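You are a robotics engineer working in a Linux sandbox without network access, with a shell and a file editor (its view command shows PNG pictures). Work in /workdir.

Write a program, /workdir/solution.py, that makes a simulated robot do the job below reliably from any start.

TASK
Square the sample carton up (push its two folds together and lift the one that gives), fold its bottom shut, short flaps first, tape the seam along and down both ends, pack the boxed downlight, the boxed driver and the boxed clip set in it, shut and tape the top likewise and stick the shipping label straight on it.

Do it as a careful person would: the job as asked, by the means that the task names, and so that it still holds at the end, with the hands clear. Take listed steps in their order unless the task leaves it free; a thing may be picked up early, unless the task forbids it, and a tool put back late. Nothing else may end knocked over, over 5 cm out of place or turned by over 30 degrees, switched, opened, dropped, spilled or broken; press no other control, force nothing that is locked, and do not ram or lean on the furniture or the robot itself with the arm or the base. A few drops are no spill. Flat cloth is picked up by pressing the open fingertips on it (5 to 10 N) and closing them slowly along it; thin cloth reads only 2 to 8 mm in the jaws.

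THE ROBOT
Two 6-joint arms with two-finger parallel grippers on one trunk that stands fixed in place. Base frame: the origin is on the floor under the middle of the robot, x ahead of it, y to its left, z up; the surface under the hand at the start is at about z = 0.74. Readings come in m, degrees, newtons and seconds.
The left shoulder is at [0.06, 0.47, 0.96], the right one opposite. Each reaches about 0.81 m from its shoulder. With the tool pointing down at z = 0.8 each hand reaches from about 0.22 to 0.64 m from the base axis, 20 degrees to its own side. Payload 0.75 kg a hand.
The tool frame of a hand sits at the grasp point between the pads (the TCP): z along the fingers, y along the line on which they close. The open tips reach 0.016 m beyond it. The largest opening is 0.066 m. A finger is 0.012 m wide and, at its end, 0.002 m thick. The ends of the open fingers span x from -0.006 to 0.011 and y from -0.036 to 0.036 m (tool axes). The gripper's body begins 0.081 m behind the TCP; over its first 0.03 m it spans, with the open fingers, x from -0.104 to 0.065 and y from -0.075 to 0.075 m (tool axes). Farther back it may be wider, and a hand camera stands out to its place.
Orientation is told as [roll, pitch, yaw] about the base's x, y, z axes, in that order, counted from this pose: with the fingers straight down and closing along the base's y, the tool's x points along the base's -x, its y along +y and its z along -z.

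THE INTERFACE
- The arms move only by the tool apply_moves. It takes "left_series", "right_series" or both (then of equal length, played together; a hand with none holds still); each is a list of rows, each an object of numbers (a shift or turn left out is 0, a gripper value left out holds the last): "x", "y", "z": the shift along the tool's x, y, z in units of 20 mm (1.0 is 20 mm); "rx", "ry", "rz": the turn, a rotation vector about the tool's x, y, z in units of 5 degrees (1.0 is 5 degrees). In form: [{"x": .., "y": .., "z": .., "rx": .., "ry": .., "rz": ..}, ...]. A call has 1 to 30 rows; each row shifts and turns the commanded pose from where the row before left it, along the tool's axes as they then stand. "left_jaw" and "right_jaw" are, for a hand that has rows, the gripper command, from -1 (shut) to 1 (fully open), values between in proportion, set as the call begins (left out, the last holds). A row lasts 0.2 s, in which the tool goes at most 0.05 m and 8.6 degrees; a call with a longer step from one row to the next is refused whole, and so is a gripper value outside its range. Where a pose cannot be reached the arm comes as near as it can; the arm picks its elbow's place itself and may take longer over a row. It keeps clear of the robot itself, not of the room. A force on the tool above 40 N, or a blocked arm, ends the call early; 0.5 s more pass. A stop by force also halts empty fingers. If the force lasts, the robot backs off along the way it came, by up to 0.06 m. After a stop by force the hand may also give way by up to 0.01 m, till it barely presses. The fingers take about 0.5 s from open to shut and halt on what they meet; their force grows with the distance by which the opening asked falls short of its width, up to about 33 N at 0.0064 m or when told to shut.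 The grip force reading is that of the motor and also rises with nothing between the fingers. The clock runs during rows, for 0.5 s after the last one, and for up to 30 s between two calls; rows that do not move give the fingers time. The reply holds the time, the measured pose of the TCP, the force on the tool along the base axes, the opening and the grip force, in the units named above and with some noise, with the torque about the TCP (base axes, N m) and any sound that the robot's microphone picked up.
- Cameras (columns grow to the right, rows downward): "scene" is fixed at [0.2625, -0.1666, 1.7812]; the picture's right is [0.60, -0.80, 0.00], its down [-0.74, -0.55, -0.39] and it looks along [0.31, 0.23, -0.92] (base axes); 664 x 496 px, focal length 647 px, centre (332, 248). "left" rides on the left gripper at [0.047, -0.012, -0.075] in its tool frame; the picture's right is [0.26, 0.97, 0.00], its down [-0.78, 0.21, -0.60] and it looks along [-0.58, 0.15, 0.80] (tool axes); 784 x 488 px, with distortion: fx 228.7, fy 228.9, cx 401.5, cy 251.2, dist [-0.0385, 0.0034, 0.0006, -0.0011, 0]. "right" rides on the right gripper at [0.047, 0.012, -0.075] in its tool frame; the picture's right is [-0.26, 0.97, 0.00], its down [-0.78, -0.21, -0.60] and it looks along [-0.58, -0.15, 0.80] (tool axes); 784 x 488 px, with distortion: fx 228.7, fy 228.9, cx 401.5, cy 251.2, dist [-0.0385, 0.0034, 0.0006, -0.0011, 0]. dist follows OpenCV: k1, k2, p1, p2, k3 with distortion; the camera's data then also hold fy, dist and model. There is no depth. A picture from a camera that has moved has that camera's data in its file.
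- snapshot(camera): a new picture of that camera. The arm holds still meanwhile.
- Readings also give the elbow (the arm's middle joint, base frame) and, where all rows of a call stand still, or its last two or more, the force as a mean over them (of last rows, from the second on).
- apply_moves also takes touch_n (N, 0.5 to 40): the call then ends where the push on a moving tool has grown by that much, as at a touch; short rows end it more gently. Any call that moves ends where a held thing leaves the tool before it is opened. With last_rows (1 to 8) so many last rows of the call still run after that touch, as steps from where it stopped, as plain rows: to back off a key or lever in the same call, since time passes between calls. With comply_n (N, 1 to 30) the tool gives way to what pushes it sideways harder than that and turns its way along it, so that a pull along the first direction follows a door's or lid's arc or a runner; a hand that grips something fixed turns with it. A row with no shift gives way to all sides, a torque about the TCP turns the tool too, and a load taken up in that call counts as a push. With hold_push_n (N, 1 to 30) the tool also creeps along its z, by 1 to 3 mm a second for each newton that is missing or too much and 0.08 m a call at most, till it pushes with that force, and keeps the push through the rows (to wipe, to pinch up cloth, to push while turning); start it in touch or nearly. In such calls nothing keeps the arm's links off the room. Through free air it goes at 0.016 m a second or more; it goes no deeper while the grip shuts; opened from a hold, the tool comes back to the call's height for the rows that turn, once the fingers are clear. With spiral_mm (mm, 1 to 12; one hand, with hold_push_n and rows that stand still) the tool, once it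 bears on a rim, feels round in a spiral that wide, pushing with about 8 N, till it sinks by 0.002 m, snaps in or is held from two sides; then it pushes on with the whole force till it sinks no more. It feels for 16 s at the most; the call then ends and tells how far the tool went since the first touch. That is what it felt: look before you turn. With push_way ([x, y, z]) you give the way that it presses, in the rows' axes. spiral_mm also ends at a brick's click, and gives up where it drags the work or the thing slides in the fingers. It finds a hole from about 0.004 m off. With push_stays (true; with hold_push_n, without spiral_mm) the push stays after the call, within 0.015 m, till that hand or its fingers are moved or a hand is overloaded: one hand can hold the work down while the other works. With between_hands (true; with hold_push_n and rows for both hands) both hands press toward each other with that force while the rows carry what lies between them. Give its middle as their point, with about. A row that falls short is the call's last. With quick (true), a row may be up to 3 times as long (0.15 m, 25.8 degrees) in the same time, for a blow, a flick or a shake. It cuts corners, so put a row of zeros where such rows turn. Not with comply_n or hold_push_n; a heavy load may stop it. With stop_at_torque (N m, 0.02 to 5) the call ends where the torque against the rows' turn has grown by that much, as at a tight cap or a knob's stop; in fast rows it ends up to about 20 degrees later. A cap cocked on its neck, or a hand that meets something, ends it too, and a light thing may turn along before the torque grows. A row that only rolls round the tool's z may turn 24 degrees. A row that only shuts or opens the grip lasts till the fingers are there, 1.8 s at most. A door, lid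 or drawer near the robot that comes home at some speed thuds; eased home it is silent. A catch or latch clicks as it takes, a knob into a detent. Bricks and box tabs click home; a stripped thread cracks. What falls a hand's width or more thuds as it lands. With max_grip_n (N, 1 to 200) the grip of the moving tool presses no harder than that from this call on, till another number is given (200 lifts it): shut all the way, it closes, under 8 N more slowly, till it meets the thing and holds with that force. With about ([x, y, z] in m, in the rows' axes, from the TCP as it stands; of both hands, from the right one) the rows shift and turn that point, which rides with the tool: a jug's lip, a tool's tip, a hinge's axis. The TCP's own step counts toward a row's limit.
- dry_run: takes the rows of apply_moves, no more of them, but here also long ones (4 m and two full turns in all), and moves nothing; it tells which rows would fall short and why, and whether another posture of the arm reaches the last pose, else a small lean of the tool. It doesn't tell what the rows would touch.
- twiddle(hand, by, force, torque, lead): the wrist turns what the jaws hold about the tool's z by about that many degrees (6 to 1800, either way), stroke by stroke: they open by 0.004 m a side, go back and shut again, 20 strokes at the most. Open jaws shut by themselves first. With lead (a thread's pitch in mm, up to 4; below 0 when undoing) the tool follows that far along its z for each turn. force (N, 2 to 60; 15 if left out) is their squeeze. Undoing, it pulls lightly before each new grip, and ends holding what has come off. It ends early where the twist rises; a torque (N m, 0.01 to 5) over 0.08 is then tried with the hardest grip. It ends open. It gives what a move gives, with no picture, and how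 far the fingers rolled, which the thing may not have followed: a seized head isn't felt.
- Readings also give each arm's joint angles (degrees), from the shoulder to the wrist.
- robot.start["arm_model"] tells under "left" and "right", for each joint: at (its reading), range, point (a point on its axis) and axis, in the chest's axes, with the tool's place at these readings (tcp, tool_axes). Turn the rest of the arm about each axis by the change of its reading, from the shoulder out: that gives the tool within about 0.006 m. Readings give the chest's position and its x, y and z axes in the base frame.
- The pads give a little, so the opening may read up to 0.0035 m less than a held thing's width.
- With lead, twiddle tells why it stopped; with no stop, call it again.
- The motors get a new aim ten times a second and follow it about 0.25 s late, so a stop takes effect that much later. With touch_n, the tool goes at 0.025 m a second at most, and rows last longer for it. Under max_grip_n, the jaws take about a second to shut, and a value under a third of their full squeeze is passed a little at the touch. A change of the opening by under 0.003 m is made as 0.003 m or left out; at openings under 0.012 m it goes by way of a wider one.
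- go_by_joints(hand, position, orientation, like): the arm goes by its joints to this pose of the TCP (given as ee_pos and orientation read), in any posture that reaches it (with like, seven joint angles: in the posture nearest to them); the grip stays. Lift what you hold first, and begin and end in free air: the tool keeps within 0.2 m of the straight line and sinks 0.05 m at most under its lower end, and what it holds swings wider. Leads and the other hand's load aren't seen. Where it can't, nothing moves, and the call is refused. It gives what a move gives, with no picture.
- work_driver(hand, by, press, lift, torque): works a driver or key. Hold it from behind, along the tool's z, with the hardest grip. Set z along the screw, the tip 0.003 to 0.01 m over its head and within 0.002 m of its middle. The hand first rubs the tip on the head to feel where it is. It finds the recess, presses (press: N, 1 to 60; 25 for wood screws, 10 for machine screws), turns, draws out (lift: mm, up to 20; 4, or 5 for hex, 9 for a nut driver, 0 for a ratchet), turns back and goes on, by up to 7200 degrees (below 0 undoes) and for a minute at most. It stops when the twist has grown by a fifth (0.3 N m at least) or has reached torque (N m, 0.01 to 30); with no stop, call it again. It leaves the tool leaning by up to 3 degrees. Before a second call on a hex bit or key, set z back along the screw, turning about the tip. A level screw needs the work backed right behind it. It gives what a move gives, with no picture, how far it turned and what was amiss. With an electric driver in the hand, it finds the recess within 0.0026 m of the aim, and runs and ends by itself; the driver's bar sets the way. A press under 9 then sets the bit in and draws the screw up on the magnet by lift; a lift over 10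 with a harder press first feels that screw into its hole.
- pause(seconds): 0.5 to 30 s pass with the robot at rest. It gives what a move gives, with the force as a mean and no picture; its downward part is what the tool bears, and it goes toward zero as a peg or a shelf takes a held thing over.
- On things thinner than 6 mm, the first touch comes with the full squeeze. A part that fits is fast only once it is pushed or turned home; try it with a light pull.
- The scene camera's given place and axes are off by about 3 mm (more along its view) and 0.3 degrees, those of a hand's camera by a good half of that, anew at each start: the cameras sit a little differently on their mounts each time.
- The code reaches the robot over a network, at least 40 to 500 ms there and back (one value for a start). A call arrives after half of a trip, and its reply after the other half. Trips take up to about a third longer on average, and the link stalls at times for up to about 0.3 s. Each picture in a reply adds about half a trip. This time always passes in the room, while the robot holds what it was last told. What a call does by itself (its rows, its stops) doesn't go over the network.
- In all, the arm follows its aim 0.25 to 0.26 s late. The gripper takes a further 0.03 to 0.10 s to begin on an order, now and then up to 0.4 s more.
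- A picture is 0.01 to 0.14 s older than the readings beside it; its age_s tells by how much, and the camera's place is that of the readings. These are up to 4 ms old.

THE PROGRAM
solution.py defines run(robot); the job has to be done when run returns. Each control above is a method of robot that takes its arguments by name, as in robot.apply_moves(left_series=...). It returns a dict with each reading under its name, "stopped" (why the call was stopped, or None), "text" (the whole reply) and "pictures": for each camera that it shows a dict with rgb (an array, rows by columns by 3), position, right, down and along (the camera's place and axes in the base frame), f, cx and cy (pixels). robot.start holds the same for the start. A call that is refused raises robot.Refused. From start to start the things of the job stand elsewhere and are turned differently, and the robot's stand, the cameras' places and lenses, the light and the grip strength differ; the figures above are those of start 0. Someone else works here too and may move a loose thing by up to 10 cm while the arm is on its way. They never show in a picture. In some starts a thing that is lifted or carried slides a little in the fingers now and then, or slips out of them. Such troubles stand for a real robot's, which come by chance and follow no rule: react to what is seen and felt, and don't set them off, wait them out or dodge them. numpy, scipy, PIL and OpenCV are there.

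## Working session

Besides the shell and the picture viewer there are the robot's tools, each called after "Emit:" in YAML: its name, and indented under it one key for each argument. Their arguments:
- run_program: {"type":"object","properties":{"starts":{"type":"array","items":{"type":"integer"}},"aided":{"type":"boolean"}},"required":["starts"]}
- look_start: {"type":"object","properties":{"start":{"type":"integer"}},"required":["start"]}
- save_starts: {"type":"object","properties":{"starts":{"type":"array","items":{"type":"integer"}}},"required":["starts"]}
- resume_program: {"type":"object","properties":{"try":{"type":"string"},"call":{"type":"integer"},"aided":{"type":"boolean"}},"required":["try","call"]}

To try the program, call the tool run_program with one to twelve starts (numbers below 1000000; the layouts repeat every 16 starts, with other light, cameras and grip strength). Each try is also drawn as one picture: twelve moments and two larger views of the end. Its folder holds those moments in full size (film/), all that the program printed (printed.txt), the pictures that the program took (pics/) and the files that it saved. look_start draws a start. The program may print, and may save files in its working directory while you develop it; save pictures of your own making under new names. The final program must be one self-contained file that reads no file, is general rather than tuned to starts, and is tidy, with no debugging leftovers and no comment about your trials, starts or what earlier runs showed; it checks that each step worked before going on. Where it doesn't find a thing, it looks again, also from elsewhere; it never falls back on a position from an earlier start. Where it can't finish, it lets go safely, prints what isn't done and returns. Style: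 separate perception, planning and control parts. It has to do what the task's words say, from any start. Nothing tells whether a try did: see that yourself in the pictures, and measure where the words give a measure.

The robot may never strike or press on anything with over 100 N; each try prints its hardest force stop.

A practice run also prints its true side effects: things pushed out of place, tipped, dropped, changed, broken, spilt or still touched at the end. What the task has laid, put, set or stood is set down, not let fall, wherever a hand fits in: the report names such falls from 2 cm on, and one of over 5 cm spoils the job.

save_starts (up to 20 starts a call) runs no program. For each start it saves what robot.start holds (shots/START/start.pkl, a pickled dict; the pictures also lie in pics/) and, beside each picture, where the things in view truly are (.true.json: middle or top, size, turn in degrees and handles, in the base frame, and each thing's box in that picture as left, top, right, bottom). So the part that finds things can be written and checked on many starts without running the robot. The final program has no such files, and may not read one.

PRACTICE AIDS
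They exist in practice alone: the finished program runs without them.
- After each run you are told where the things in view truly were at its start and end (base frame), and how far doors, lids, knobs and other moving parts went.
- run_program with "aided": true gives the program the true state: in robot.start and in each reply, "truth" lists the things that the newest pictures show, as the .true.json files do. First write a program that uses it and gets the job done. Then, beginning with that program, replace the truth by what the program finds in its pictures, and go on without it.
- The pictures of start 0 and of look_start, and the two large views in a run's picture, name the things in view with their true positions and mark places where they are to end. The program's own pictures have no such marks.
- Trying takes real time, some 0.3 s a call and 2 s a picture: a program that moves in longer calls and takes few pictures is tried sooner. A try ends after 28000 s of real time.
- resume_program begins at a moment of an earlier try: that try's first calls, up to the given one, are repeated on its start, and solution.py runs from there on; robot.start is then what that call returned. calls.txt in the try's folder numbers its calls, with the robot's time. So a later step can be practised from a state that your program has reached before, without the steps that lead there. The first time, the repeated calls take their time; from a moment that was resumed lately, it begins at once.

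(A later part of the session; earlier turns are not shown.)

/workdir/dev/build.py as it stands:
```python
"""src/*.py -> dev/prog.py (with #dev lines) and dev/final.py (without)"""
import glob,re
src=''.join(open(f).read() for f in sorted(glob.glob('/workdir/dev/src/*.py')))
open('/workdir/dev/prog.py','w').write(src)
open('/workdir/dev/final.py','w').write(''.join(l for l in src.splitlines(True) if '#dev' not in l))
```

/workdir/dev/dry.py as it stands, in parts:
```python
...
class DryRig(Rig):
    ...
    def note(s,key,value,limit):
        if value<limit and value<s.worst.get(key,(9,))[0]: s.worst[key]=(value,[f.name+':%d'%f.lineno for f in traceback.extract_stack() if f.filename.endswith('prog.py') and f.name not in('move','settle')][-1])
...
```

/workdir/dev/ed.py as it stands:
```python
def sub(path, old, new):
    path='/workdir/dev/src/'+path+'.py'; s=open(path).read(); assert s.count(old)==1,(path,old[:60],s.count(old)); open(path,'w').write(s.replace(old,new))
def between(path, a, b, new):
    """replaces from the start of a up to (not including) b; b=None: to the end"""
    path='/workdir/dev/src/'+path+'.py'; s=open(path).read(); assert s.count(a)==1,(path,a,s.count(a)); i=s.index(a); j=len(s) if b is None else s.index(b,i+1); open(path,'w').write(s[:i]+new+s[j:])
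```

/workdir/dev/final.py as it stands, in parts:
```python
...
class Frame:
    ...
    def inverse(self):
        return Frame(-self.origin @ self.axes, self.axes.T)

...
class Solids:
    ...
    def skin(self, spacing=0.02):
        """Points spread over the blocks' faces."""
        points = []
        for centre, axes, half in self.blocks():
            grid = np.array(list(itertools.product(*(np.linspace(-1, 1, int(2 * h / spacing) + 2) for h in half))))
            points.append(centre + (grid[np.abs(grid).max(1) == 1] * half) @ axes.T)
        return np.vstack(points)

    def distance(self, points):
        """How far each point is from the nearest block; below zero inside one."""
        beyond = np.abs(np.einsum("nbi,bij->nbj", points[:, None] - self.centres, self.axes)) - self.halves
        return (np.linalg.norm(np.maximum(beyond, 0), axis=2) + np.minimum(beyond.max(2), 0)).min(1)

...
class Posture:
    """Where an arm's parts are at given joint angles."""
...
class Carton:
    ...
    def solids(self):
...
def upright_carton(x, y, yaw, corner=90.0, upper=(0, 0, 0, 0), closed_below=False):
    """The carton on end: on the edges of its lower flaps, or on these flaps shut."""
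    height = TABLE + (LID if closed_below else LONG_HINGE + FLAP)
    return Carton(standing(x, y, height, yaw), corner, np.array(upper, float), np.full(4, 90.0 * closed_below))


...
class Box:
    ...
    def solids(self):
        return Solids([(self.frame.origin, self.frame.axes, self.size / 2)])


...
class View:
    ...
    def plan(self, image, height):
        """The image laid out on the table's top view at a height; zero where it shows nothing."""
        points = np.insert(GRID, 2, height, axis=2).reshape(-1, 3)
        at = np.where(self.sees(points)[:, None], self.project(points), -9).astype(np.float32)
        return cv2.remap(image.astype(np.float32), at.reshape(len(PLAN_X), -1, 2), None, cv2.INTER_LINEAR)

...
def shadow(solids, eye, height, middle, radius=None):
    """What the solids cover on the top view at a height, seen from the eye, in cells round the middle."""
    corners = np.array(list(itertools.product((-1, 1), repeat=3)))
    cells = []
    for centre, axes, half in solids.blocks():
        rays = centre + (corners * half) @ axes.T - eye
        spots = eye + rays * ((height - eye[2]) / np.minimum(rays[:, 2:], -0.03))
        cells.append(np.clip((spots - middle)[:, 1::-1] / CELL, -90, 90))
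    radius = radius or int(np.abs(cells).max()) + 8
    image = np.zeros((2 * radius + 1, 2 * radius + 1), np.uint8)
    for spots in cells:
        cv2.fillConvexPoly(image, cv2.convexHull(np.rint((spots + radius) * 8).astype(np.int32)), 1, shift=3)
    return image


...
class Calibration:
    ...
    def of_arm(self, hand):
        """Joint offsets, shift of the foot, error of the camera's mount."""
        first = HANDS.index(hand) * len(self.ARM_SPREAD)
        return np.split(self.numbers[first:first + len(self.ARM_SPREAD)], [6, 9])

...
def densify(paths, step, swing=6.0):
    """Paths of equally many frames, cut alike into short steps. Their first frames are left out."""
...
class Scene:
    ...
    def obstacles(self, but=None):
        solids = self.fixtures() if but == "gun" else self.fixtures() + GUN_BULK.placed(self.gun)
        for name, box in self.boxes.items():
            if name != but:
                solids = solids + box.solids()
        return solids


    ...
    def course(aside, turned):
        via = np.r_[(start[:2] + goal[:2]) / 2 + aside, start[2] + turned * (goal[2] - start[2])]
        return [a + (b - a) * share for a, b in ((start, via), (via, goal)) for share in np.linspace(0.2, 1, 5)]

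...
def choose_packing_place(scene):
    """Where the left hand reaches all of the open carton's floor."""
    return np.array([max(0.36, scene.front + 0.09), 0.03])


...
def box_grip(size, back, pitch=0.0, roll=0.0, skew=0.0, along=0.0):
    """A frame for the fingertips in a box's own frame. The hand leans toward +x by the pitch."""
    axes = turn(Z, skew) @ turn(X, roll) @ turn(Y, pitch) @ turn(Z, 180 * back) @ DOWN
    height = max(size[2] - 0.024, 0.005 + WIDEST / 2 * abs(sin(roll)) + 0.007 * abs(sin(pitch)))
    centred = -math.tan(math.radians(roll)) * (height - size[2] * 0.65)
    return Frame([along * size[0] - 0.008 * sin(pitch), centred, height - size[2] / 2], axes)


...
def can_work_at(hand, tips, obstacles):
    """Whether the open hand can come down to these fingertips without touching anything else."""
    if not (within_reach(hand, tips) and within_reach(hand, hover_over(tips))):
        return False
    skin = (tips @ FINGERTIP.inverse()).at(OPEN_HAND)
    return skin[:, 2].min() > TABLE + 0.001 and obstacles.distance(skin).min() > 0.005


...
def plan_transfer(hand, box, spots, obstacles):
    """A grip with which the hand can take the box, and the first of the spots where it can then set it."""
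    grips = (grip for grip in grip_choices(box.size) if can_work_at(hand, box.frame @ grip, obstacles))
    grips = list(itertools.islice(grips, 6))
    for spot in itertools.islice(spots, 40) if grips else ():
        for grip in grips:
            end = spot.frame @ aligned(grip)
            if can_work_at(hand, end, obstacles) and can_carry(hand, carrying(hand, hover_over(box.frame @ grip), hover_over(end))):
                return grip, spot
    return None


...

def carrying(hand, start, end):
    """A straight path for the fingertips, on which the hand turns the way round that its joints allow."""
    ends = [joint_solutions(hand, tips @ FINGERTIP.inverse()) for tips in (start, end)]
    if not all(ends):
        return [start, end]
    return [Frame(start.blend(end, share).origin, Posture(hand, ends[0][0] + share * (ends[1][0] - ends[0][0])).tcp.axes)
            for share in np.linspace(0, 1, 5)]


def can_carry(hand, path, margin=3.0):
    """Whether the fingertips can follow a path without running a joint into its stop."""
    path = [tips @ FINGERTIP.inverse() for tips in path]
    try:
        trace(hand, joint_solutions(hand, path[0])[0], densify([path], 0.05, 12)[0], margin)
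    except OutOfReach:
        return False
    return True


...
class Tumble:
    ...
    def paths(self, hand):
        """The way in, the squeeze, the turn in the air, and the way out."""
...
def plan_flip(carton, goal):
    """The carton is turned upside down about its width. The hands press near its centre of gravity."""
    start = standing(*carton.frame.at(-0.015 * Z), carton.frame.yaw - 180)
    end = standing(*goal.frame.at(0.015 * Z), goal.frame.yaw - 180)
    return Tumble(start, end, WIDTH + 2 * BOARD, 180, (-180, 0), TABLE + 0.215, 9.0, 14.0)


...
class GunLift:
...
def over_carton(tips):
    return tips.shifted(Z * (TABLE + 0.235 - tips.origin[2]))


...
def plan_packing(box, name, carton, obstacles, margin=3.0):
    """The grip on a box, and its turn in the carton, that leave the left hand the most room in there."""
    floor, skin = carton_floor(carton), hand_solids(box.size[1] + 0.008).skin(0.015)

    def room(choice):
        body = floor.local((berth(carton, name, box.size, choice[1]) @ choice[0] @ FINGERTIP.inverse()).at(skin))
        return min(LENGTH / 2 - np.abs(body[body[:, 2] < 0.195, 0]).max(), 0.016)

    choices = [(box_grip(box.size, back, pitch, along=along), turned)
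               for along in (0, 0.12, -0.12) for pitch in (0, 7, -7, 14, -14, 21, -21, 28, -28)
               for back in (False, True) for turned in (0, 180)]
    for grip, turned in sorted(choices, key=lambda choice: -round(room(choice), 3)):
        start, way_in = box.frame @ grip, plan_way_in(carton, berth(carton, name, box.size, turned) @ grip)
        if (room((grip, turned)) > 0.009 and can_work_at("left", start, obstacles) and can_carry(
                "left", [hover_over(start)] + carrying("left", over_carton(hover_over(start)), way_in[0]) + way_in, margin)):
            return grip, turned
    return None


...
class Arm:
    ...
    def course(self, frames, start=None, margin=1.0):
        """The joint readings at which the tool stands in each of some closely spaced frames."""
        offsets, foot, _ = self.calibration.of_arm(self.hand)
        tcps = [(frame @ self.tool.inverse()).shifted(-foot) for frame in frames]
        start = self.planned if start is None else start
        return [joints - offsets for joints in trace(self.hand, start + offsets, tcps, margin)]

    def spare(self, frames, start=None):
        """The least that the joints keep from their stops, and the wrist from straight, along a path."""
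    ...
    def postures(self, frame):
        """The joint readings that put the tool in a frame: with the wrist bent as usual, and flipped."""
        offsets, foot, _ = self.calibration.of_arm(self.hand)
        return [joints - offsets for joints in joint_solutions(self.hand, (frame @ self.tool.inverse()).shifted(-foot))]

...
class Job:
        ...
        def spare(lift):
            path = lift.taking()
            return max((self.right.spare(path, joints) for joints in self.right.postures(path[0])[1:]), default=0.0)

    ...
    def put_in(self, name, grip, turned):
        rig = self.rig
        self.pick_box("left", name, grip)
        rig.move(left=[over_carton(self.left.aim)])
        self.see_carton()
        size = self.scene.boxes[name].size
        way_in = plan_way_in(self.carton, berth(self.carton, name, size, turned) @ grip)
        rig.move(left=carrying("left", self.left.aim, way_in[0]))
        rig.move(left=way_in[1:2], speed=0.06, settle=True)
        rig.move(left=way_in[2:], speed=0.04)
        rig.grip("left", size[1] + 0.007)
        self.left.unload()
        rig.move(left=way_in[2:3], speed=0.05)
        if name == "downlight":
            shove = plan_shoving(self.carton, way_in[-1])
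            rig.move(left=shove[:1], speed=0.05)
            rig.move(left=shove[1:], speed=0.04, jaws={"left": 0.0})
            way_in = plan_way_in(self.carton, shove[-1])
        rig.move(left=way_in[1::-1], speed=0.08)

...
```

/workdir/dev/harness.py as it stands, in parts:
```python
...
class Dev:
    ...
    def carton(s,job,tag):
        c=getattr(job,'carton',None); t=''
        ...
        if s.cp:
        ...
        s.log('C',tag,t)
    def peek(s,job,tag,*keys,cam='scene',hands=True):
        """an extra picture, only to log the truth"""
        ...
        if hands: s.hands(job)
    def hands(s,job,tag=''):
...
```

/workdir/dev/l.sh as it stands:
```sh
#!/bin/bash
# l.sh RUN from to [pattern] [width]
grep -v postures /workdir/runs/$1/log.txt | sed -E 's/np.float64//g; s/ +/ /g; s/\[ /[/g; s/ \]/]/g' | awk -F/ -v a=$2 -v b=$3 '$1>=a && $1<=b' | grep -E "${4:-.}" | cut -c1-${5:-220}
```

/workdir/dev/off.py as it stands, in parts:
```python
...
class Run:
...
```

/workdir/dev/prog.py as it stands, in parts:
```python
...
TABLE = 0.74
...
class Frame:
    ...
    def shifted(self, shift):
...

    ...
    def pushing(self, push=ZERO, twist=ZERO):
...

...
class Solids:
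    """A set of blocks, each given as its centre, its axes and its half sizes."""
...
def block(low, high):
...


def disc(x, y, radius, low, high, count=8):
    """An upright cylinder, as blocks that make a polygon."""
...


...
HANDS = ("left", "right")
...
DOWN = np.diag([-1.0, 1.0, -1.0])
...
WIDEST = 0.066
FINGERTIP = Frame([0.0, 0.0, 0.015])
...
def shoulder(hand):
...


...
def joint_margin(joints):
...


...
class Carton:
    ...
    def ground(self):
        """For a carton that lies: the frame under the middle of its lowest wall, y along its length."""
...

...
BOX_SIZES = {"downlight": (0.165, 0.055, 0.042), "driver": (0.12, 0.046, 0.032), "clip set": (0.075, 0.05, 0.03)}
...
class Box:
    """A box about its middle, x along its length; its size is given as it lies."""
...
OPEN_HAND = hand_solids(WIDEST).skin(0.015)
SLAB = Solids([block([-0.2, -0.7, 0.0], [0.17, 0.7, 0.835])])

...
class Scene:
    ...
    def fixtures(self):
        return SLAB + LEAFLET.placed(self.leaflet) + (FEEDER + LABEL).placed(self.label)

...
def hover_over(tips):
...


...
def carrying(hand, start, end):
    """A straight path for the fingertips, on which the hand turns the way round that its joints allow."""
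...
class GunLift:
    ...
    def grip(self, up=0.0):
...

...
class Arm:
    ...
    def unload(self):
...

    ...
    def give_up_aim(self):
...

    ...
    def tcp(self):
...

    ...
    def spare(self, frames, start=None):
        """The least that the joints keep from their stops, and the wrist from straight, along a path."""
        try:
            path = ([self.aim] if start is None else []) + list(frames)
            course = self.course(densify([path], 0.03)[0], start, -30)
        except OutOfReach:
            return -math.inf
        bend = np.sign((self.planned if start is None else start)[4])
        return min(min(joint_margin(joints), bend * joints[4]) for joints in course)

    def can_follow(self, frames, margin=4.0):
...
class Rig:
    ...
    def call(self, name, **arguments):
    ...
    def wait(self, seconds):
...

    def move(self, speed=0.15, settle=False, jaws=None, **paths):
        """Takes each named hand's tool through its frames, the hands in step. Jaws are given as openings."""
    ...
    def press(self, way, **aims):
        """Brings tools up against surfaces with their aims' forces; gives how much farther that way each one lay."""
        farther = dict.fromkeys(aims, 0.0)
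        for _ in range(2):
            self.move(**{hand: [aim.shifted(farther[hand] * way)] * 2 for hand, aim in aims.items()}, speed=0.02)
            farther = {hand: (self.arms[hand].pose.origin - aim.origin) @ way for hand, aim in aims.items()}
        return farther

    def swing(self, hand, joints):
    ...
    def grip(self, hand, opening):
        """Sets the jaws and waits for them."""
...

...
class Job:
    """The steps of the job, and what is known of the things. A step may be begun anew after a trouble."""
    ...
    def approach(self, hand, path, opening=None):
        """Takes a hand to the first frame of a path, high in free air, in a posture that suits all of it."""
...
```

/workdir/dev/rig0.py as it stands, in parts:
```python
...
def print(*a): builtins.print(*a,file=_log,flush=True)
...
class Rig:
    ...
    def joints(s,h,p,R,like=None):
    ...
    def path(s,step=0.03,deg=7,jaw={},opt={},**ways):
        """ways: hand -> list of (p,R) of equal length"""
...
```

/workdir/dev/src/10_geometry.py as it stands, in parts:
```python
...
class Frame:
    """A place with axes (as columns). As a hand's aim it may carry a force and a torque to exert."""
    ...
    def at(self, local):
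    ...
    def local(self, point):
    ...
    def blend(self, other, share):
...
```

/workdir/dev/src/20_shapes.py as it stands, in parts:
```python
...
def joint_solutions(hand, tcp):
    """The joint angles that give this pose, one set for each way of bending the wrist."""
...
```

```bash
cd /workdir && cat >> dev/dry_more.py <<'EOF'
_held=held
def held2(s,q,sk,op):
    _held(s,q,sk,op)
    for h in HANDS:
        a=s.arms[h]
        if a.load in BOX_SIZES:
            sc=s.job.scene; F=Posture(h,q[h]).tcp@FINGERTIP@s.job.box_grip.inverse(); P=Box(F,sc.boxes[a.load].size).solids().skin(0.02)
            if P[:,2].min()>TABLE+0.03: s.note('B '+'near',sc.obstacles(but=a.load).distance(P).min(),0.035)
DryRig.held=held2
EOF
./py dev/dry.py 4,8,0,3 room | cut -c1-200; dev/l.sh 091_start3 410 418 | cut -c1-200; cat > /tmp/a.py <<'EOF'
from off import *
class D:
    def log(s,*a): print(*a)
prog.DEV=D()
R=Run('091_start3'); j=R.job; arm=j.right; print(j.carton.frame.origin,j.carton.frame.yaw,j.rig.calibration.of_arm('right')[0])
goal=upright_carton(*choose_packing_place(j.scene),180,closed_below=True); plan=plan_flip(j.carton,goal); P=plan.paths('right'); path=sum(P,[])
for q in arm.postures(path[0]):
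    print(q.round(),arm.spare(path[:1]+path,q))
    try:
        C=np.array(arm.course(densify([path],0.03)[0],q,-30)); print(C[::4].round().astype(int))
    except Exception as e: print(e)
print(arm.spare(path),arm.planned)
EOF
./py /tmp/a.py
```

```text
4 work [385. -40.] l:dow l:dri    label grip LabelGrip(pitch=16, skew=15) 1.2440047239907877 994s/19s 
    making room: l joint 4 (pick_box:2292), B near 32 (set_down:2305)
8 work [385. -40.] l:dri    label grip LabelGrip(pitch=16, skew=15) 1.2440047239907877 963s/19s 
    making room: B near 35 (set_down:2305)
0 work [418. -39.] l:dri    label grip LabelGrip(pitch=16, skew=15) 1.2440047239907857 970s/18s 
3 work [385. -40.] l:dri    label grip LabelGrip(pitch=16, skew=0) 1.9294662270170717 972s/20s 
    making room: l joint 4 (set_down:2305), B near 33 (set_down:2305)
410/834 T est [402. -454. 769.] 6 red tape gun [397 -458 769] yaw 5.0 tilt 0
413/834 C seen 222/246 doubt 0.2 [218, 177, 183, 158, 210] est [390 -41 876] yaw 154.1 th 92 up [90 90 90 90] | true [388 -44 876] yaw 153.6 top [0 0 -100] bb=90 bt=3 fb=90 lb=93 rb=94 th=88
414/837 === MARK before turning the carton over
417/848 TROUBLE OutOfReach the right arm's joints cannot follow at [0.3 -0.2 0.9]: [34. 24. 147. 149. 69. -175.] turn_over:2383 tumble:2368 move:1910 course:1793 trace:1058
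417/848 l [457 99 1060] miss [-2 -3 0 0 0 0] F [0 1 0] op 66 q [20 38 66 -96 -94 -103] | r [320 -183 1063] miss [0 0 3 0 0 0] F [0 0 2] op 0 q [30 -24 142 106 37 -116] |
[ 0.4 -0.   0.9] 154.0847948241593 [-0.6  0.   0.1  2.2 -1.8 -5.1]
[  30.  -23.  143.  106.   37. -117.] 4.805301780018084
[[  31  -19  145  116   40 -128]
 [  33    8  150  141   60 -162]
 [  39   26  140  150   65 -168]
 [  39   21  141  149   61 -166]
 [  38    6  139  138   48 -153]
 [  36   10  132  123   52 -144]
 [  34   15  124  111   55 -137]
 [  34   23  117  106   60 -137]
 [  34   41  115  114   66 -153]
 [  34   43  114  114   66 -154]
 [  27   31  123  106   68 -149]
 [  24   12  124   94   66 -129]]
[ 30. -23. 143. -74. -33.  63.] 26.765409321183753
[[ 31 -19 145 -64 -36  52]
 [ 33   8 150 -39 -56  18]
 [ 39  26 140 -30 -62  12]
 [ 39  21 141 -31 -57  14]
 [ 38   6 139 -42 -45  27]
 [ 36  10 132 -57 -48  36]
 [ 34  15 124 -69 -52  43]
 [ 34  23 117 -74 -56  43]
 [ 34  41 115 -66 -62  27]
 [ 34  43 114 -66 -63  26]
 [ 27  31 123 -74 -64  31]
 [ 24  12 124 -86 -62  51]]
4.805301780018084 [-25. -21. 100.  41. 108. -12.]
```

```bash
cd /workdir && cat > /tmp/e.py <<'EOF'
from ed import *
sub('50_control','''        return min(min(joint_margin(joints), bend * joints[4]) for joints in course)
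''','''        offsets = self.calibration.of_arm(self.hand)[0]
        return min(min(joint_margin(joints), joint_margin(joints + offsets), bend * joints[4]) for joints in course)
''')
sub('42_plan_room','''SLAB = Solids([block([-0.2, -0.7, 0.0], [0.17, 0.7, 0.835])])''','''TRUNK = Solids([block([-0.2, -0.7, 0.0], [0.17, 0.7, 0.835])]
               + [part for hand in HANDS for part in disc(*shoulder(hand)[:2], 0.11, 0.8, 1.0)])''')
sub('42_plan_room','return SLAB + ','return TRUNK + ')
EOF
./py /tmp/e.py; grep -n "SLAB" dev/src/*.py; grep -n "def disc" -A6 dev/src/*.py; python3 dev/build.py; cat > solution.py <<'EOF'
import sys; sys.path.insert(0,'/workdir/dev')
import harness,prog
from prog import *
def set_down(self, hand, spot, above=0.0):
    rig, arm, tips = self.rig, self.rig.arms[hand], spot.frame @ self.box_grip
    way = carrying(hand, arm.aim, hover_over(tips).shifted(above * Z))
    prog.DEV.peek(self,'carry','driver','downl')
    for w in way[1:]:
        rig.move(**{hand:[w]}); prog.DEV.peek(self,'carry','driver','downl')
    rig.move(**{hand: [tips.shifted(0.015 * Z)]}, settle=True)
    rig.move(**{hand: [tips.shifted(0.001 * Z)]}, speed=0.04)
    rig.grip(hand, WIDEST)
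    self.scene.boxes[arm.load] = spot
    arm.unload()
    rig.move(**{hand: [hover_over(tips)]})
Job.set_down=set_down
def run(robot): harness.run(robot,tries=1,until='squaring')
EOF
```

```text
dev/src/10_geometry.py:213:def disc(x, y, radius, low, high, count=8):
dev/src/10_geometry.py-214-    """An upright cylinder, as blocks that make a polygon."""
dev/src/10_geometry.py-215-    half = [radius, radius * math.tan(math.pi / 2 / count), (high - low) / 2]
dev/src/10_geometry.py-216-    return [([x, y, (low + high) / 2], turn(Z, 180 * k / count), half) for k in range(count)]
```

Emit:
resume_program:
  try: "091_start8"
  call: 66
  aided: true

```text
start 8: the program ran to its end; ended at 203 s after 58 calls; force stops 0; side effects: none; picture: runs/092_start8/film.png
truly, at the start (base frame, m): sample carton middle [0.391, -0.049, 0.742], turned -79.0 degrees; boxed downlight middle [0.553, 0.284, 0.761], turned 2.0 degrees; sample carton inside top [0.347, -0.058, 0.828], turned -79.0 degrees; boxed driver middle [0.575, 0.043, 0.756], turned -52.0 degrees; boxed clip set middle [0.278, 0.346, 0.755], turned -19.0 degrees; shipping label middle [0.628, -0.265, 0.815], turned -97.0 degrees; sample carton back wall middle [0.423, -0.216, 0.752], turned to 178.0 degrees (shut 90.0, open 0.0); sample carton back bottom flap middle [0.33, -0.234, 0.752], turned to 0.0 degrees (shut 90.0, open 0.0); sample carton back top flap middle [0.515, -0.199, 0.752], turned to 0.0 degrees (shut 90.0, open 0.0); sample carton front bottom flap middle [0.299, -0.067, 0.742], turned to 0.0 degrees (shut 90.0, open 0.0); sample carton left wall middle [0.385, -0.015, 0.749], turned to 2.0 degrees (shut 90.0, open 0.0); sample carton left bottom flap middle [0.296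, -0.032, 0.749], turned to 0.0 degrees (shut 90.0, open 0.0); sample carton front top flap middle [0.483, -0.032, 0.742], turned to 0.0 degrees (shut 90.0, open 0.0); sample carton left top flap middle [0.473, 0.002, 0.749], turned to 0.0 degrees (shut 90.0, open 0.0); label feeder middle [0.653, -0.268, 0.777], turned -97.0 degrees; red tape gun middle [0.489, -0.484, 0.769], turned -8.0 degrees
truly, at the end (base frame, m): sample carton middle [0.391, -0.049, 0.742], turned -79.0 degrees; boxed downlight middle [0.585, 0.376, 0.761], turned -16.0 degrees; sample carton inside top [0.347, -0.058, 0.828], turned -79.0 degrees; boxed driver middle [0.575, 0.043, 0.756], turned -52.0 degrees; boxed clip set middle [0.278, 0.346, 0.755], turned -19.0 degrees; shipping label middle [0.628, -0.265, 0.815], turned -97.0 degrees
truly, parts that move: sample carton back wall turns from 90 (shut) to 0 (open) degrees: 178 at the start, 178 to 178 on the way, 178 at the end; sample carton back bottom flap turns from 90 (shut) to 0 (open) degrees: 0 at the start, 0 to 0 on the way, 0 at the end; sample carton back top flap turns from 90 (shut) to 0 (open) degrees: 0 at the start, 0 to 0 on the way, 0 at the end; sample carton front bottom flap turns from 90 (shut) to 0 (open) degrees: 0 at the start, 0 to 0 on the way, 0 at the end; sample carton left wall turns from 90 (shut) to 0 (open) degrees: 2 at the start, 2 to 2 on the way, 2 at the end; sample carton left bottom flap turns from 90 (shut) to 0 (open) degrees: 0 at the start, 0 to 0 on the way, 0 at the end; sample carton front top flap turns from 90 (shut) to 0 (open) degrees: 0 at the start, 0 to 0 on the way, 0 at the end; sample carton left top flap turns from 90 (shut) to 0 (open) degrees: 0 at the start, 0 to 0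 on the way, 0 at the end
Trouble: the left hand is held up by something
```

```bash
cd /workdir && dev/l.sh 092_start8 76 130 "carry| l \[|TROUB" 170 | head -16
```

```text
82/128 at driver l [577 39 749] miss [1 0 0 0 0 0] F [-4 5 3] op 45 q [38 62 51 10 39 160] |
83/129 has driver l [559 58 818] miss [-2 -1 -9 1 1 0] F [8 -6 -4] op 45 q [37 50 61 9 42 160] |
85/130 T carry boxed downlight [553 284 761] yaw 2.0 tilt 0 boxed driver [558 63 825] yaw -52.0 tilt 1
85/130 l [559 58 818] miss [-2 0 -9 1 1 0] F [6 -6 -3] op 45 q [37 49 61 9 42 160] |
88/136 T carry boxed downlight [553 284 761] yaw 2.0 tilt 0 boxed driver [556 141 824] yaw -112.0 tilt 40
88/136 l [559 138 818] miss [-2 -1 -9 1 1 0] F [6 -4 -3] op 45 q [34 40 79 0 34 86] |
91/141 T carry boxed downlight [553 287 761] yaw 1.0 tilt 0 boxed driver [554 220 827] yaw 154.0 tilt 58
91/141 l [558 216 821] miss [-2 -3 -6 0 1 0] F [5 -4 -3] op 45 q [29 33 92 -9 28 11] |
94/146 T carry boxed downlight [581 370 761] yaw -15.0 tilt 0 boxed driver [555 300 827] yaw 64.0 tilt 39
94/146 l [558 296 821] miss [-1 -4 -6 0 1 0] F [4 -3 -3] op 45 q [22 28 101 -17 24 -66] |
97/152 T carry boxed downlight [584 376 761] yaw -16.0 tilt 0 boxed driver [556 381 827] yaw 0.0 tilt 1
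97/152 l [559 379 820] miss [0 -1 -6 0 1 0] F [5 -1 -3] op 45 q [14 25 106 -20 21 -150] |
98/154 TROUBLE Trouble the left hand is held up by something make_room:2228 <genexpr>:2228 set_aside:2247 transfer:2282 set_down:10
98/154 l [600 374 790] miss [16 -6 27 -1 -3 0] F [-11 2 22] op 45 q [13 34 100 -27 15 -144] |
101/159 T carry boxed downlight [585 376 761] yaw -16.0 tilt 0 boxed driver [581 383 1000] yaw 0.0 tilt 2
101/159 l [583 380 996] miss [-1 0 -4 0 1 0] F [0 0 -4] op 45 q [13 15 86 -9 51 -164] |
```

```bash
cd /workdir && grep -n "^class Box" -A14 dev/src/20_shapes.py; grep -n "def skin" -A10 dev/src/10_geometry.py; cat > /tmp/e.py <<'EOF'
from ed import *
between('42_plan_room','def carrying(hand','def can_carry','''def carrying(hand, start, end, size, grip):
    """A straight path for the fingertips, on which the hand turns the way round that its joints allow.
    The box in its grip may tilt meanwhile, and is raised by as much as it then dips."""
    ends = [joint_solutions(hand, tips @ FINGERTIP.inverse()) for tips in (start, end)]
    if not all(ends):
        return [start, end]
    shares, corners = np.linspace(0, 1, 9), grip.local(CORNERS * size / 2)
    path = [Frame(start.blend(end, share).origin, Posture(hand, ends[0][0] + share * (ends[1][0] - ends[0][0])).tcp.axes)
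            for share in shares]
    lows = np.array([tips.at(corners)[:, 2].min() for tips in path])
    return [tips.shifted(Z * max(0.0, dip)) for tips, dip in zip(path, np.interp(shares, (0, 1), lows[[0, -1]]) - lows)]


''')
sub('42_plan_room','''            if can_work_at(hand, end, obstacles) and can_carry(hand, carrying(hand, hover_over(box.frame @ grip), hover_over(end))):''',
'''            if can_work_at(hand, end, obstacles) and can_carry(
                    hand, carrying(hand, hover_over(box.frame @ grip), hover_over(end), box.size, grip)):''')
sub('48_plan_packing','''        if (room((grip, turned)) > 0.009 and can_work_at("left", start, obstacles) and can_carry(
                "left", [hover_over(start)] + carrying("left", over_carton(hover_over(start)), way_in[0]) + way_in, margin)):
            return grip, turned
''','''        if room((grip, turned)) > 0.009 and can_work_at("left", start, obstacles):
            way = carrying("left", over_carton(hover_over(start)), way_in[0], box.size, grip)
            if can_carry("left", [hover_over(start)] + way + way_in, margin):
                return grip, turned
''')
sub('60_job','way = carrying(hand, arm.aim, hover_over(tips).shifted(above * Z))','way = carrying(hand, arm.aim, hover_over(tips).shifted(above * Z), spot.size, self.box_grip)')
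sub('60_job','carrying("left", self.left.aim, way_in[0]))','carrying("left", self.left.aim, way_in[0], size, grip))')
sub('30_perception','''    corners = np.array(list(itertools.product((-1, 1), repeat=3)))
''','')
sub('30_perception','centre + (corners * half)','centre + (CORNERS * half)')
sub('10_geometry','def disc(','''CORNERS = np.array(list(itertools.product((-1, 1), repeat=3)))


def disc(''')
EOF
./py /tmp/e.py; sed -i 's/if P\[:,2\].min()>TABLE+0.03: s.note/if F.origin[2]>TABLE+0.065: s.note/' dev/dry_more.py; python3 dev/build.py;  ./py dev/dry.py 4,8 room,pack | cut -c1-200; grep -n "CORNERS" -B3 -A3 dev/src/10_geometry.py
```

```text
170:class Box:
171-    """A box about its middle, x along its length; its size is given as it lies."""
172-    frame: Frame
173-    size: np.ndarray
174-
175-    @property
176-    def floor(self):
177-        return self.frame.origin[2] - self.size[2] / 2
178-
179-    def solids(self):
180-        return Solids([(self.frame.origin, self.frame.axes, self.size / 2)])
181-
182-
183-def lying_box(size, x, y, yaw, floor=TABLE):
184-    return Box(standing(x, y, floor + size[2] / 2, yaw), np.array(size))
161:    def skin(self, spacing=0.02):
162-        """Points spread over the blocks' faces."""
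163-        points = []
164-        for centre, axes, half in self.blocks():
165-            grid = np.array(list(itertools.product(*(np.linspace(-1, 1, int(2 * h / spacing) + 2) for h in half))))
166-            points.append(centre + (grid[np.abs(grid).max(1) == 1] * half) @ axes.T)
167-        return np.vstack(points)
168-
169-    def distance(self, points):
170-        """How far each point is from the nearest block; below zero inside one."""
171-        beyond = np.abs(np.einsum("nbi,bij->nbj", points[:, None] - self.centres, self.axes)) - self.halves
4 work [385. -40.] l:dow l:dri    label grip LabelGrip(pitch=16, skew=15) 1.2440047239907877 998s/26s 
    making room: l joint 4 (pick_box:2302), B near 34 (set_down:2315)
    packing the downlight: B near 33 (pick_box:2306), l carton 2 (put_in:2709)
    packing the driver: l carton 2 (put_in:2701)
    packing the clip set: l carton -1 (put_in:2701)
8 work [385. -40.] l:dri    label grip LabelGrip(pitch=16, skew=15) 1.2440047239907877 966s/26s 
    packing the downlight: l carton 2 (put_in:2709)
    packing the driver: l carton 2 (put_in:2701)
    packing the clip set: l carton -1 (put_in:2701)
210-    return (low + high) / 2, np.eye(3), (high - low) / 2
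211-
212-
213:CORNERS = np.array(list(itertools.product((-1, 1), repeat=3)))
214-
215-
216-def disc(x, y, radius, low, high, count=8):
```

```bash
cd /workdir && dev/l.sh 090_start17 770 815 "held|STOP|l \[" 200 | head; cat > /tmp/a.py <<'EOF'
from off import *
for r,a,b in (('091_start8',196,202),('091_start4',210,216),('091_start7',229,234)):
    R=Run(r); print(r)
    for m in R.moves:
        if a<=m[6]<=b: print(' ',m[6],m[0][0],'led-q',(m[1]-m[2]).round(1),'miss',((Posture(m[0],m[2]).tcp.origin-Posture(m[0],m[4]).tcp.origin)*1000).round(),'F',m[7][:3].round())
    for m in R.meta:
        if a<=m['call']<=b+4: print(' view',m['call'],'r op',m['arms']['right'][1])
EOF
./py /tmp/a.py; tail -3 runs/091_start8/calls.txt; ls runs/091_start8
```

```text
772/1722 l [352 -9 877] miss [-9 -3 -1 0 0 -1] F [-1 -2 17] op 62 q [45 28 111 120 38 -68] |
779/1742 l [341 -27 851] miss [-11 -8 1 0 0 -2] F [-3 2 16] op 65 q [66 31 91 -30 33 59] | r [360 -67 848] miss [-3 -2 -2 -1 0 1] F [-4 -8 12] op 0 q [50 20 112 30 17 25] |
798/1773 held l [342 -27 852] miss [-11 -7 0 0 1 -1] F [-2 -1 8] op 66 q [66 31 91 -30 33 60] |
810/1794 at gun l [342 -27 852] miss [-10 -7 1 0 1 -1] F [-2 -3 8] op 66 q [66 31 91 -30 33 60] | r [396 -445 747] miss [1 -1 1 0 0 0] F [-6 0 6] op 44 q [-1 26 119 -167 -44 -10] |
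812/1801 STOPPED stopped in row 20 (right hand): the held thing left the tool; the commanded pose is now the measured one
812/1801 TROUBLE Trouble a move was stopped: stopped in row 20 (right hand): the held thing left the tool; the commanded pose is now the measured one tape_seam:2613 take_gun:2525 move:1902 play:1920 c
812/1801 l [342 -27 854] miss [-10 -8 3 0 0 -1] F [-2 2 6] op 66 q [66 30 91 -30 33 60] | r [593 -520 778] miss [0 0 0 0 0 0] F [2 -1 0] op 0 q [-21 33 107 -119 -88 -22] |
091_start8
  197 r led-q [ 0.5  1.1  0.8 -0.5 -0.4 -0.4] miss [-4.  4.  1.] F [ 0. -1.  8.]
  198 r led-q [ 0.2  0.1 -0.1 -0.2  0.3 -0.3] miss [-5.  4.  0.] F [-0. -1.  2.]
  200 l led-q [ 0.  -0.2 -1.1 -0.4  0.2  0.7] miss [-0.  0.  8.] F [-0.  0. -3.]
  201 r led-q [ 0.7  0.3 -0.3  0.2  0.1 -0. ] miss [-2.  1. -3.] F [-4. -6.  1.]
 view 196 r op 0.0459
 view 203 r op 0.0498
091_start4
  211 r led-q [ 0.7  1.4  0.4 -1.6 -0.1  0.2] miss [-3.  2.  3.] F [-2. -4. 18.]
  213 r led-q [ 0.8  0.1 -0.1 -0.7 -0.2  0.4] miss [-2.  1.  1.] F [-1. -2.  4.]
  214 l led-q [ 0.5 -0.5 -0.7 -0.5 -0.1 -0.2] miss [2. 2. 7.] F [ 0. -1. -3.]
  215 r led-q [ 0.7  0.1 -0.   0.4 -0.3 -0.1] miss [-0. -1. -4.] F [-1. -6.  2.]
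 view 210 r op 0.0452
 view 217 r op 0.0516
091_start7
  230 r led-q [ 0.7  1.   0.5 -1.4 -0.4  0.1] miss [-4.  1.  1.] F [-1. -2. 16.]
  231 r led-q [ 0.6  0.1 -0.3 -0.9 -0.1  0.1] miss [-4.  1.  0.] F [-1. -3.  7.]
  232 l led-q [-0.2 -1.  -1.3  0.2  0.1  0.5] miss [-2.  1.  0.] F [-0. -0. -3.]
  233 r led-q [ 0.7  0.5 -0.5 -0.2 -0.   0.4] miss [-2. -0. -1.] F [-5. -8.  9.]
 view 229 r op 0.0464
 view 235 r op 0.0499
283 575.5 s apply_moves
284 577.4 s apply_moves
285 578.2 s go_by_joints
calls.txt
dev.pkl
film
film.png
log.txt
pics
printed.txt
solution.py
```

```bash
cd /workdir && cat > /tmp/e.py <<'EOF'
from ed import *
sub('50_control','''        """Brings tools up against surfaces with their aims' forces; gives how much farther that way each one lay."""
        farther = dict.fromkeys(aims, 0.0)
        for _ in range(2):
            self.move(**{hand: [aim.shifted(farther[hand] * way)] * 2 for hand, aim in aims.items()}, speed=0.02)
''','''        """Brings tools up against surfaces with their aims' forces; gives how much farther that way each one lay.
        The force rises at the last, so that friction in the joints does not eat it up if the surface gives."""
        farther = dict.fromkeys(aims, 0.0)
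        for _ in range(2):
            self.move(**{hand: [aim.shifted(farther[hand] * way).pushing(aim.push - ease * way) for ease in (2, 0, 0)]
                         for hand, aim in aims.items()}, speed=0.02)
''')
EOF
./py /tmp/e.py; grep -n "def pushing" -A3 dev/src/10_geometry.py; python3 dev/build.py; cat > solution.py <<'EOF'
import sys; sys.path.insert(0,'/workdir/dev')
import harness,prog
from prog import *
def extra(job,dev,mark):
    rig=job.rig
    L=Frame([0.30,0.33,TABLE],DOWN); R=Frame([0.30,-0.30,TABLE],DOWN)
    L=job.carton.ground@Frame([0,0.3,0],DOWN); R=job.carton.ground@Frame([0,-0.17,0],DOWN)
    job.approach('left',[L.shifted(0.1*Z),L],0.0); rig.move(left=[L.shifted(0.01*Z)],settle=True); rig.press(-Z,left=L.pushing(-15*Z)); dev.hands(job,'pressed')
    job.approach('right',[R.shifted(0.1*Z),R],0.0); rig.move(right=[R.shifted(0.02*Z)],settle=True)
    r=rig.call('apply_moves',right_series=[{'z':0.5}]*6,touch_n=6); dev.log(r['stopped']); rig.wait(1); dev.hands(job,'after stop')
    job.right.give_up_aim()
    rig.move(left=[L.shifted(0.05*Z)]*3); dev.hands(job,'lifted')
    rig.move(right=[R.shifted(0.1*Z)])
def run(robot): harness.run(robot,tries=1,until='folding',extra=extra) if False else harness.run(robot,tries=1,until='standing',extra=extra)
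EOF
dev/l.sh 091_start4 170 180 MARK;
```

```text
127:    def pushing(self, push=ZERO, twist=ZERO):
128-        return Frame(self.origin, self.axes, push, twist)
129-
130-    def offset_to(self, other):
177/323 === MARK before squaring the carton up
```

Emit:
resume_program:
  try: "091_start4"
  call: 177
  aided: true

```text
start 4: the program ran to its end; ended at 524 s after 63 calls; force stops 1, the hardest at 44 N; side effects: order back is still touched; order driver was dropped, not set down; boxed driver was let fall 21 cm into its place; picture: runs/093_start4/film.png
truly, at the start (base frame, m): boxed downlight middle [0.493, 0.248, 0.761], turned -69.0 degrees; sample carton inside top [0.35, -0.021, 0.828], turned -96.0 degrees; boxed driver middle [0.589, 0.053, 0.756], turned 93.0 degrees; boxed clip set middle [0.275, 0.23, 0.755], turned 177.0 degrees; shipping label middle [0.584, -0.246, 0.815], turned -89.0 degrees; sample carton back bottom flap middle [0.282, -0.185, 0.752], turned to 0.0 degrees (shut 90.0, open 0.0); sample carton back wall middle [0.376, -0.195, 0.752], turned to 178.0 degrees (shut 90.0, open 0.0); sample carton front bottom flap middle [0.301, -0.016, 0.742], turned to 0.0 degrees (shut 90.0, open 0.0); sample carton left bottom flap middle [0.308, 0.019, 0.749], turned to 0.0 degrees (shut 90.0, open 0.0); sample carton left wall middle [0.398, 0.009, 0.749], turned to 2.0 degrees (shut 90.0, open 0.0); sample carton back top flap middle [0.469, -0.205, 0.752], turned to 0.0 degrees (shut 90.0, open 0.0); sample carton front top flap middle [0.487, -0.036, 0.742], turned to 0.0 degrees (shut 90.0, open 0.0); sample carton left top flap middle [0.487, -0.001, 0.749], turned to 0.0 degrees (shut 90.0, open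 0.0); label feeder middle [0.61, -0.246, 0.777], turned -89.0 degrees; red tape gun middle [0.456, -0.438, 0.769], turned 6.0 degrees
truly, at the end (base frame, m): sample carton middle [0.379, -0.011, 0.742], turned -89.0 degrees; boxed downlight middle [0.48, 0.355, 0.761], turned 35.0 degrees; boxed driver middle [0.595, 0.395, 0.782], turned -169.0 degrees; boxed clip set middle [0.251, 0.243, 0.755], turned 180.0 degrees; shipping label middle [0.584, -0.246, 0.815], turned -89.0 degrees; sample carton right wall middle [0.381, -0.113, 0.827], turned to 103.7 degrees (shut 90.0, open 0.0); sample carton right top flap middle [0.471, -0.111, 0.826], turned to 0.0 degrees (shut 90.0, open 0.0); sample carton right bottom flap middle [0.291, -0.115, 0.826], turned to 0.0 degrees (shut 90.0, open 0.0); sample carton left wall middle [0.376, 0.131, 0.826], turned to 103.7 degrees (shut 90.0, open 0.0); sample carton back wall middle [0.378, 0.029, 0.911], turned to 76.3 degrees (shut 90.0, open 0.0); sample carton front bottom flap middle [0.285, -0.013, 0.742], turned to 0.4 degrees (shut 90.0, open 0.0); sample carton left bottom flap middle [0.287, 0.129, 0.826], turned to 0.2 degrees (shut 90.0, open 0.0); sample carton left top flap middle [0.466, 0.132, 0.826], turned to -0.0 degrees (shut 90.0, open 0.0); sample carton back top flap middle [0.472, 0.031, 0.911], turned to 0.0 degrees (shut 90.0, open 0.0); sample carton back bottom flap middle [0.285, 0.027, 0.911], turned to 0.0 degrees (shut 90.0, open 0.0); label feeder middle [0.61, -0.246, 0.777], turned -89.0 degrees
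truly, parts that move: sample carton back bottom flap turns from 90 (shut) to 0 (open) degrees: 0 at the start, 0 to 0 on the way, 0 at the end; sample carton back wall turns from 90 (shut) to 0 (open) degrees: 178 at the start, 45 to 178 on the way, 76.3 at the end; sample carton front bottom flap turns from 90 (shut) to 0 (open) degrees: 0 at the start, 0 to 0.5 on the way, 0.4 at the end; sample carton left bottom flap turns from 90 (shut) to 0 (open) degrees: 0 at the start, 0 to 0.3 on the way, 0.2 at the end; sample carton left wall turns from 90 (shut) to 0 (open) degrees: 2 at the start, 2 to 135 on the way, 103.7 at the end; sample carton back top flap turns from 90 (shut) to 0 (open) degrees: 0 at the start, 0 to 0 on the way, 0 at the end; sample carton front top flap turns from 90 (shut) to 0 (open) degrees: 0 at the start, 0 to 0.3 on the way, 0.2 at the end; sample carton left top flap turns from 90 (shut) to 0 (open) degrees: 0 at the start, 0 to 0 on the way, -0 at the end
```

```bash
cd /workdir && dev/l.sh 093_start4 200 400 . 200 | head -24
```

```text
203/396 C seen 232/244 doubt 0.3 [226, 226, 227] [(0, 0), (0, 0)] est [391 -80 786] yaw 90.7 th 30 up [0 0 0 0] | true [383 -21 828] yaw 91.2 top [100 2 0] th=82
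203/396 slide 0.0
213/423 C square est [391 -80 786] yaw 90.7 th 30 up [0 0 0 0] | true [383 -7 833] yaw 91.2 top [100 2 -1] th=87
213/423 l [386 118 741] miss [-3 0 0 0 0 0] F [2 0 4] op 0 q [32 38 111 87 38 -44] | r [391 -117 910] miss [0 2 3 1 0 0] F [-3 -5 0] op 45 q [33 17 108 54 47 -8] |
219/439 C over est [391 -80 786] yaw 90.7 th 30 up [0 0 0 0] | true [383 55 803] yaw 91.0 top [100 2 0] th=135
219/439 l [386 292 1026] miss [0 -1 4 -1 -1 0] F [2 -1 -1] op 0 q [11 -5 105 33 77 3] | r [390 -4 859] miss [0 -1 -1 0 0 0] F [-3 -7 12] op 49 q [51 37 74 14 54 40] |
230/501 C seen 200/224 doubt 0.5 [188, 190, 119, -38] [(0, 0)] est [386 -3 828] yaw 91.0 th 94 up [0 0 0 0] | true [378 49 804] yaw 91.0 top [100 2 0] th=135
231/504 === MARK before standing it up
238/519 pressed l [377 294 741] miss [-4 2 0 1 1 0] F [-7 3 25] op 0 q [29 27 117 1 40 29] |
240/524 STOPPED stopped in row 5 (right hand): the force on the tool passed its limit at 44 N (the readings are from after the stop); the commanded pose is now the measured one
240/524 TEXT apply_moves stops so far: 1, the hardest at 44 N
240/524 EXC prog.Trouble: a move was stopped: stopped in row 5 (right hand): the force on the tool passed its limit at 44 N (the readings are from after the stop); the commanded pose is now the measur
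240/524 END real 102 s cpu 2 s
```

```bash
cd /workdir && cat > solution.py <<'EOF'
def run(robot):
    r=robot.pause(seconds=1); print(r['left_ee_pos'],r['left_wrist_force'])
    r=robot.apply_moves(left_series=[{'z':-1}]*3+[{}]*4); print(r['left_ee_pos'],r['left_wrist_force'])
EOF
```

```text
(no output)
```

Emit:
resume_program:
  try: "093_start4"
  call: 240

```text
start 4: the program ran to its end; ended at 528 s after 2 calls; force stops 1, the hardest at 44 N; side effects: order back is still touched; order driver was dropped, not set down; boxed driver was let fall 21 cm into its place; picture: runs/094_start4/film.png
truly, at the start (base frame, m): boxed downlight middle [0.493, 0.248, 0.761], turned -69.0 degrees; sample carton inside top [0.35, -0.021, 0.828], turned -96.0 degrees; boxed driver middle [0.589, 0.053, 0.756], turned 93.0 degrees; boxed clip set middle [0.275, 0.23, 0.755], turned 177.0 degrees; shipping label middle [0.584, -0.246, 0.815], turned -89.0 degrees; sample carton back bottom flap middle [0.282, -0.185, 0.752], turned to 0.0 degrees (shut 90.0, open 0.0); sample carton back wall middle [0.376, -0.195, 0.752], turned to 178.0 degrees (shut 90.0, open 0.0); sample carton front bottom flap middle [0.301, -0.016, 0.742], turned to 0.0 degrees (shut 90.0, open 0.0); sample carton left bottom flap middle [0.308, 0.019, 0.749], turned to 0.0 degrees (shut 90.0, open 0.0); sample carton left wall middle [0.398, 0.009, 0.749], turned to 2.0 degrees (shut 90.0, open 0.0); sample carton back top flap middle [0.469, -0.205, 0.752], turned to 0.0 degrees (shut 90.0, open 0.0); sample carton front top flap middle [0.487, -0.036, 0.742], turned to 0.0 degrees (shut 90.0, open 0.0); sample carton left top flap middle [0.487, -0.001,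 0.749], turned to 0.0 degrees (shut 90.0, open 0.0); label feeder middle [0.61, -0.246, 0.777], turned -89.0 degrees; red tape gun middle [0.456, -0.438, 0.769], turned 6.0 degrees
truly, at the end (base frame, m): sample carton middle [0.379, -0.011, 0.742], turned -89.0 degrees; boxed downlight middle [0.48, 0.355, 0.761], turned 35.0 degrees; sample carton inside top [0.335, -0.012, 0.828], turned -89.0 degrees; boxed driver middle [0.595, 0.395, 0.782], turned -169.0 degrees; boxed clip set middle [0.251, 0.243, 0.755], turned 180.0 degrees; shipping label middle [0.584, -0.246, 0.815], turned -89.0 degrees; sample carton right wall middle [0.381, -0.113, 0.827], turned to 103.6 degrees (shut 90.0, open 0.0); sample carton right top flap middle [0.471, -0.111, 0.827], turned to 0.0 degrees (shut 90.0, open 0.0); sample carton right bottom flap middle [0.291, -0.115, 0.827], turned to 0.0 degrees (shut 90.0, open 0.0); sample carton left wall middle [0.376, 0.13, 0.826], turned to 103.6 degrees (shut 90.0, open 0.0); sample carton front top flap middle [0.473, -0.01, 0.742], turned to 0.2 degrees (shut 90.0, open 0.0); sample carton left bottom flap middle [0.287, 0.128, 0.826], turned to 0.2 degrees (shut 90.0, open 0.0); sample carton back wall middle [0.378, 0.029, 0.911], turned to 76.4 degrees (shut 90.0, open 0.0); sample carton left top flap middle [0.466, 0.132, 0.826], turned to -0.0 degrees (shut 90.0, open 0.0); sample carton front bottom flap middle [0.285, -0.013, 0.742], turned to 0.4 degrees (shut 90.0, open 0.0); sample carton back top flap middle [0.472, 0.03, 0.911], turned to 0.0 degrees (shut 90.0, open 0.0)
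truly, parts that move: sample carton back bottom flap turns from 90 (shut) to 0 (open) degrees: 0 at the start, 0 to 0 on the way, 0 at the end; sample carton back wall turns from 90 (shut) to 0 (open) degrees: 178 at the start, 45 to 178 on the way, 76.4 at the end; sample carton front bottom flap turns from 90 (shut) to 0 (open) degrees: 0 at the start, 0 to 0.5 on the way, 0.4 at the end; sample carton left bottom flap turns from 90 (shut) to 0 (open) degrees: 0 at the start, 0 to 0.3 on the way, 0.2 at the end; sample carton left wall turns from 90 (shut) to 0 (open) degrees: 2 at the start, 2 to 135 on the way, 103.6 at the end; sample carton back top flap turns from 90 (shut) to 0 (open) degrees: 0 at the start, 0 to 0 on the way, 0 at the end; sample carton front top flap turns from 90 (shut) to 0 (open) degrees: 0 at the start, 0 to 0.3 on the way, 0.2 at the end; sample carton left top flap turns from 90 (shut) to 0 (open) degrees: 0 at the start, 0 to 0 on the way, -0 at the end
[0.3705, 0.2978, 0.7566] [0.4, -0.5, 0.8]
[0.3694, 0.2985, 0.8089] [-0.3, 0.9, -2.0]
```

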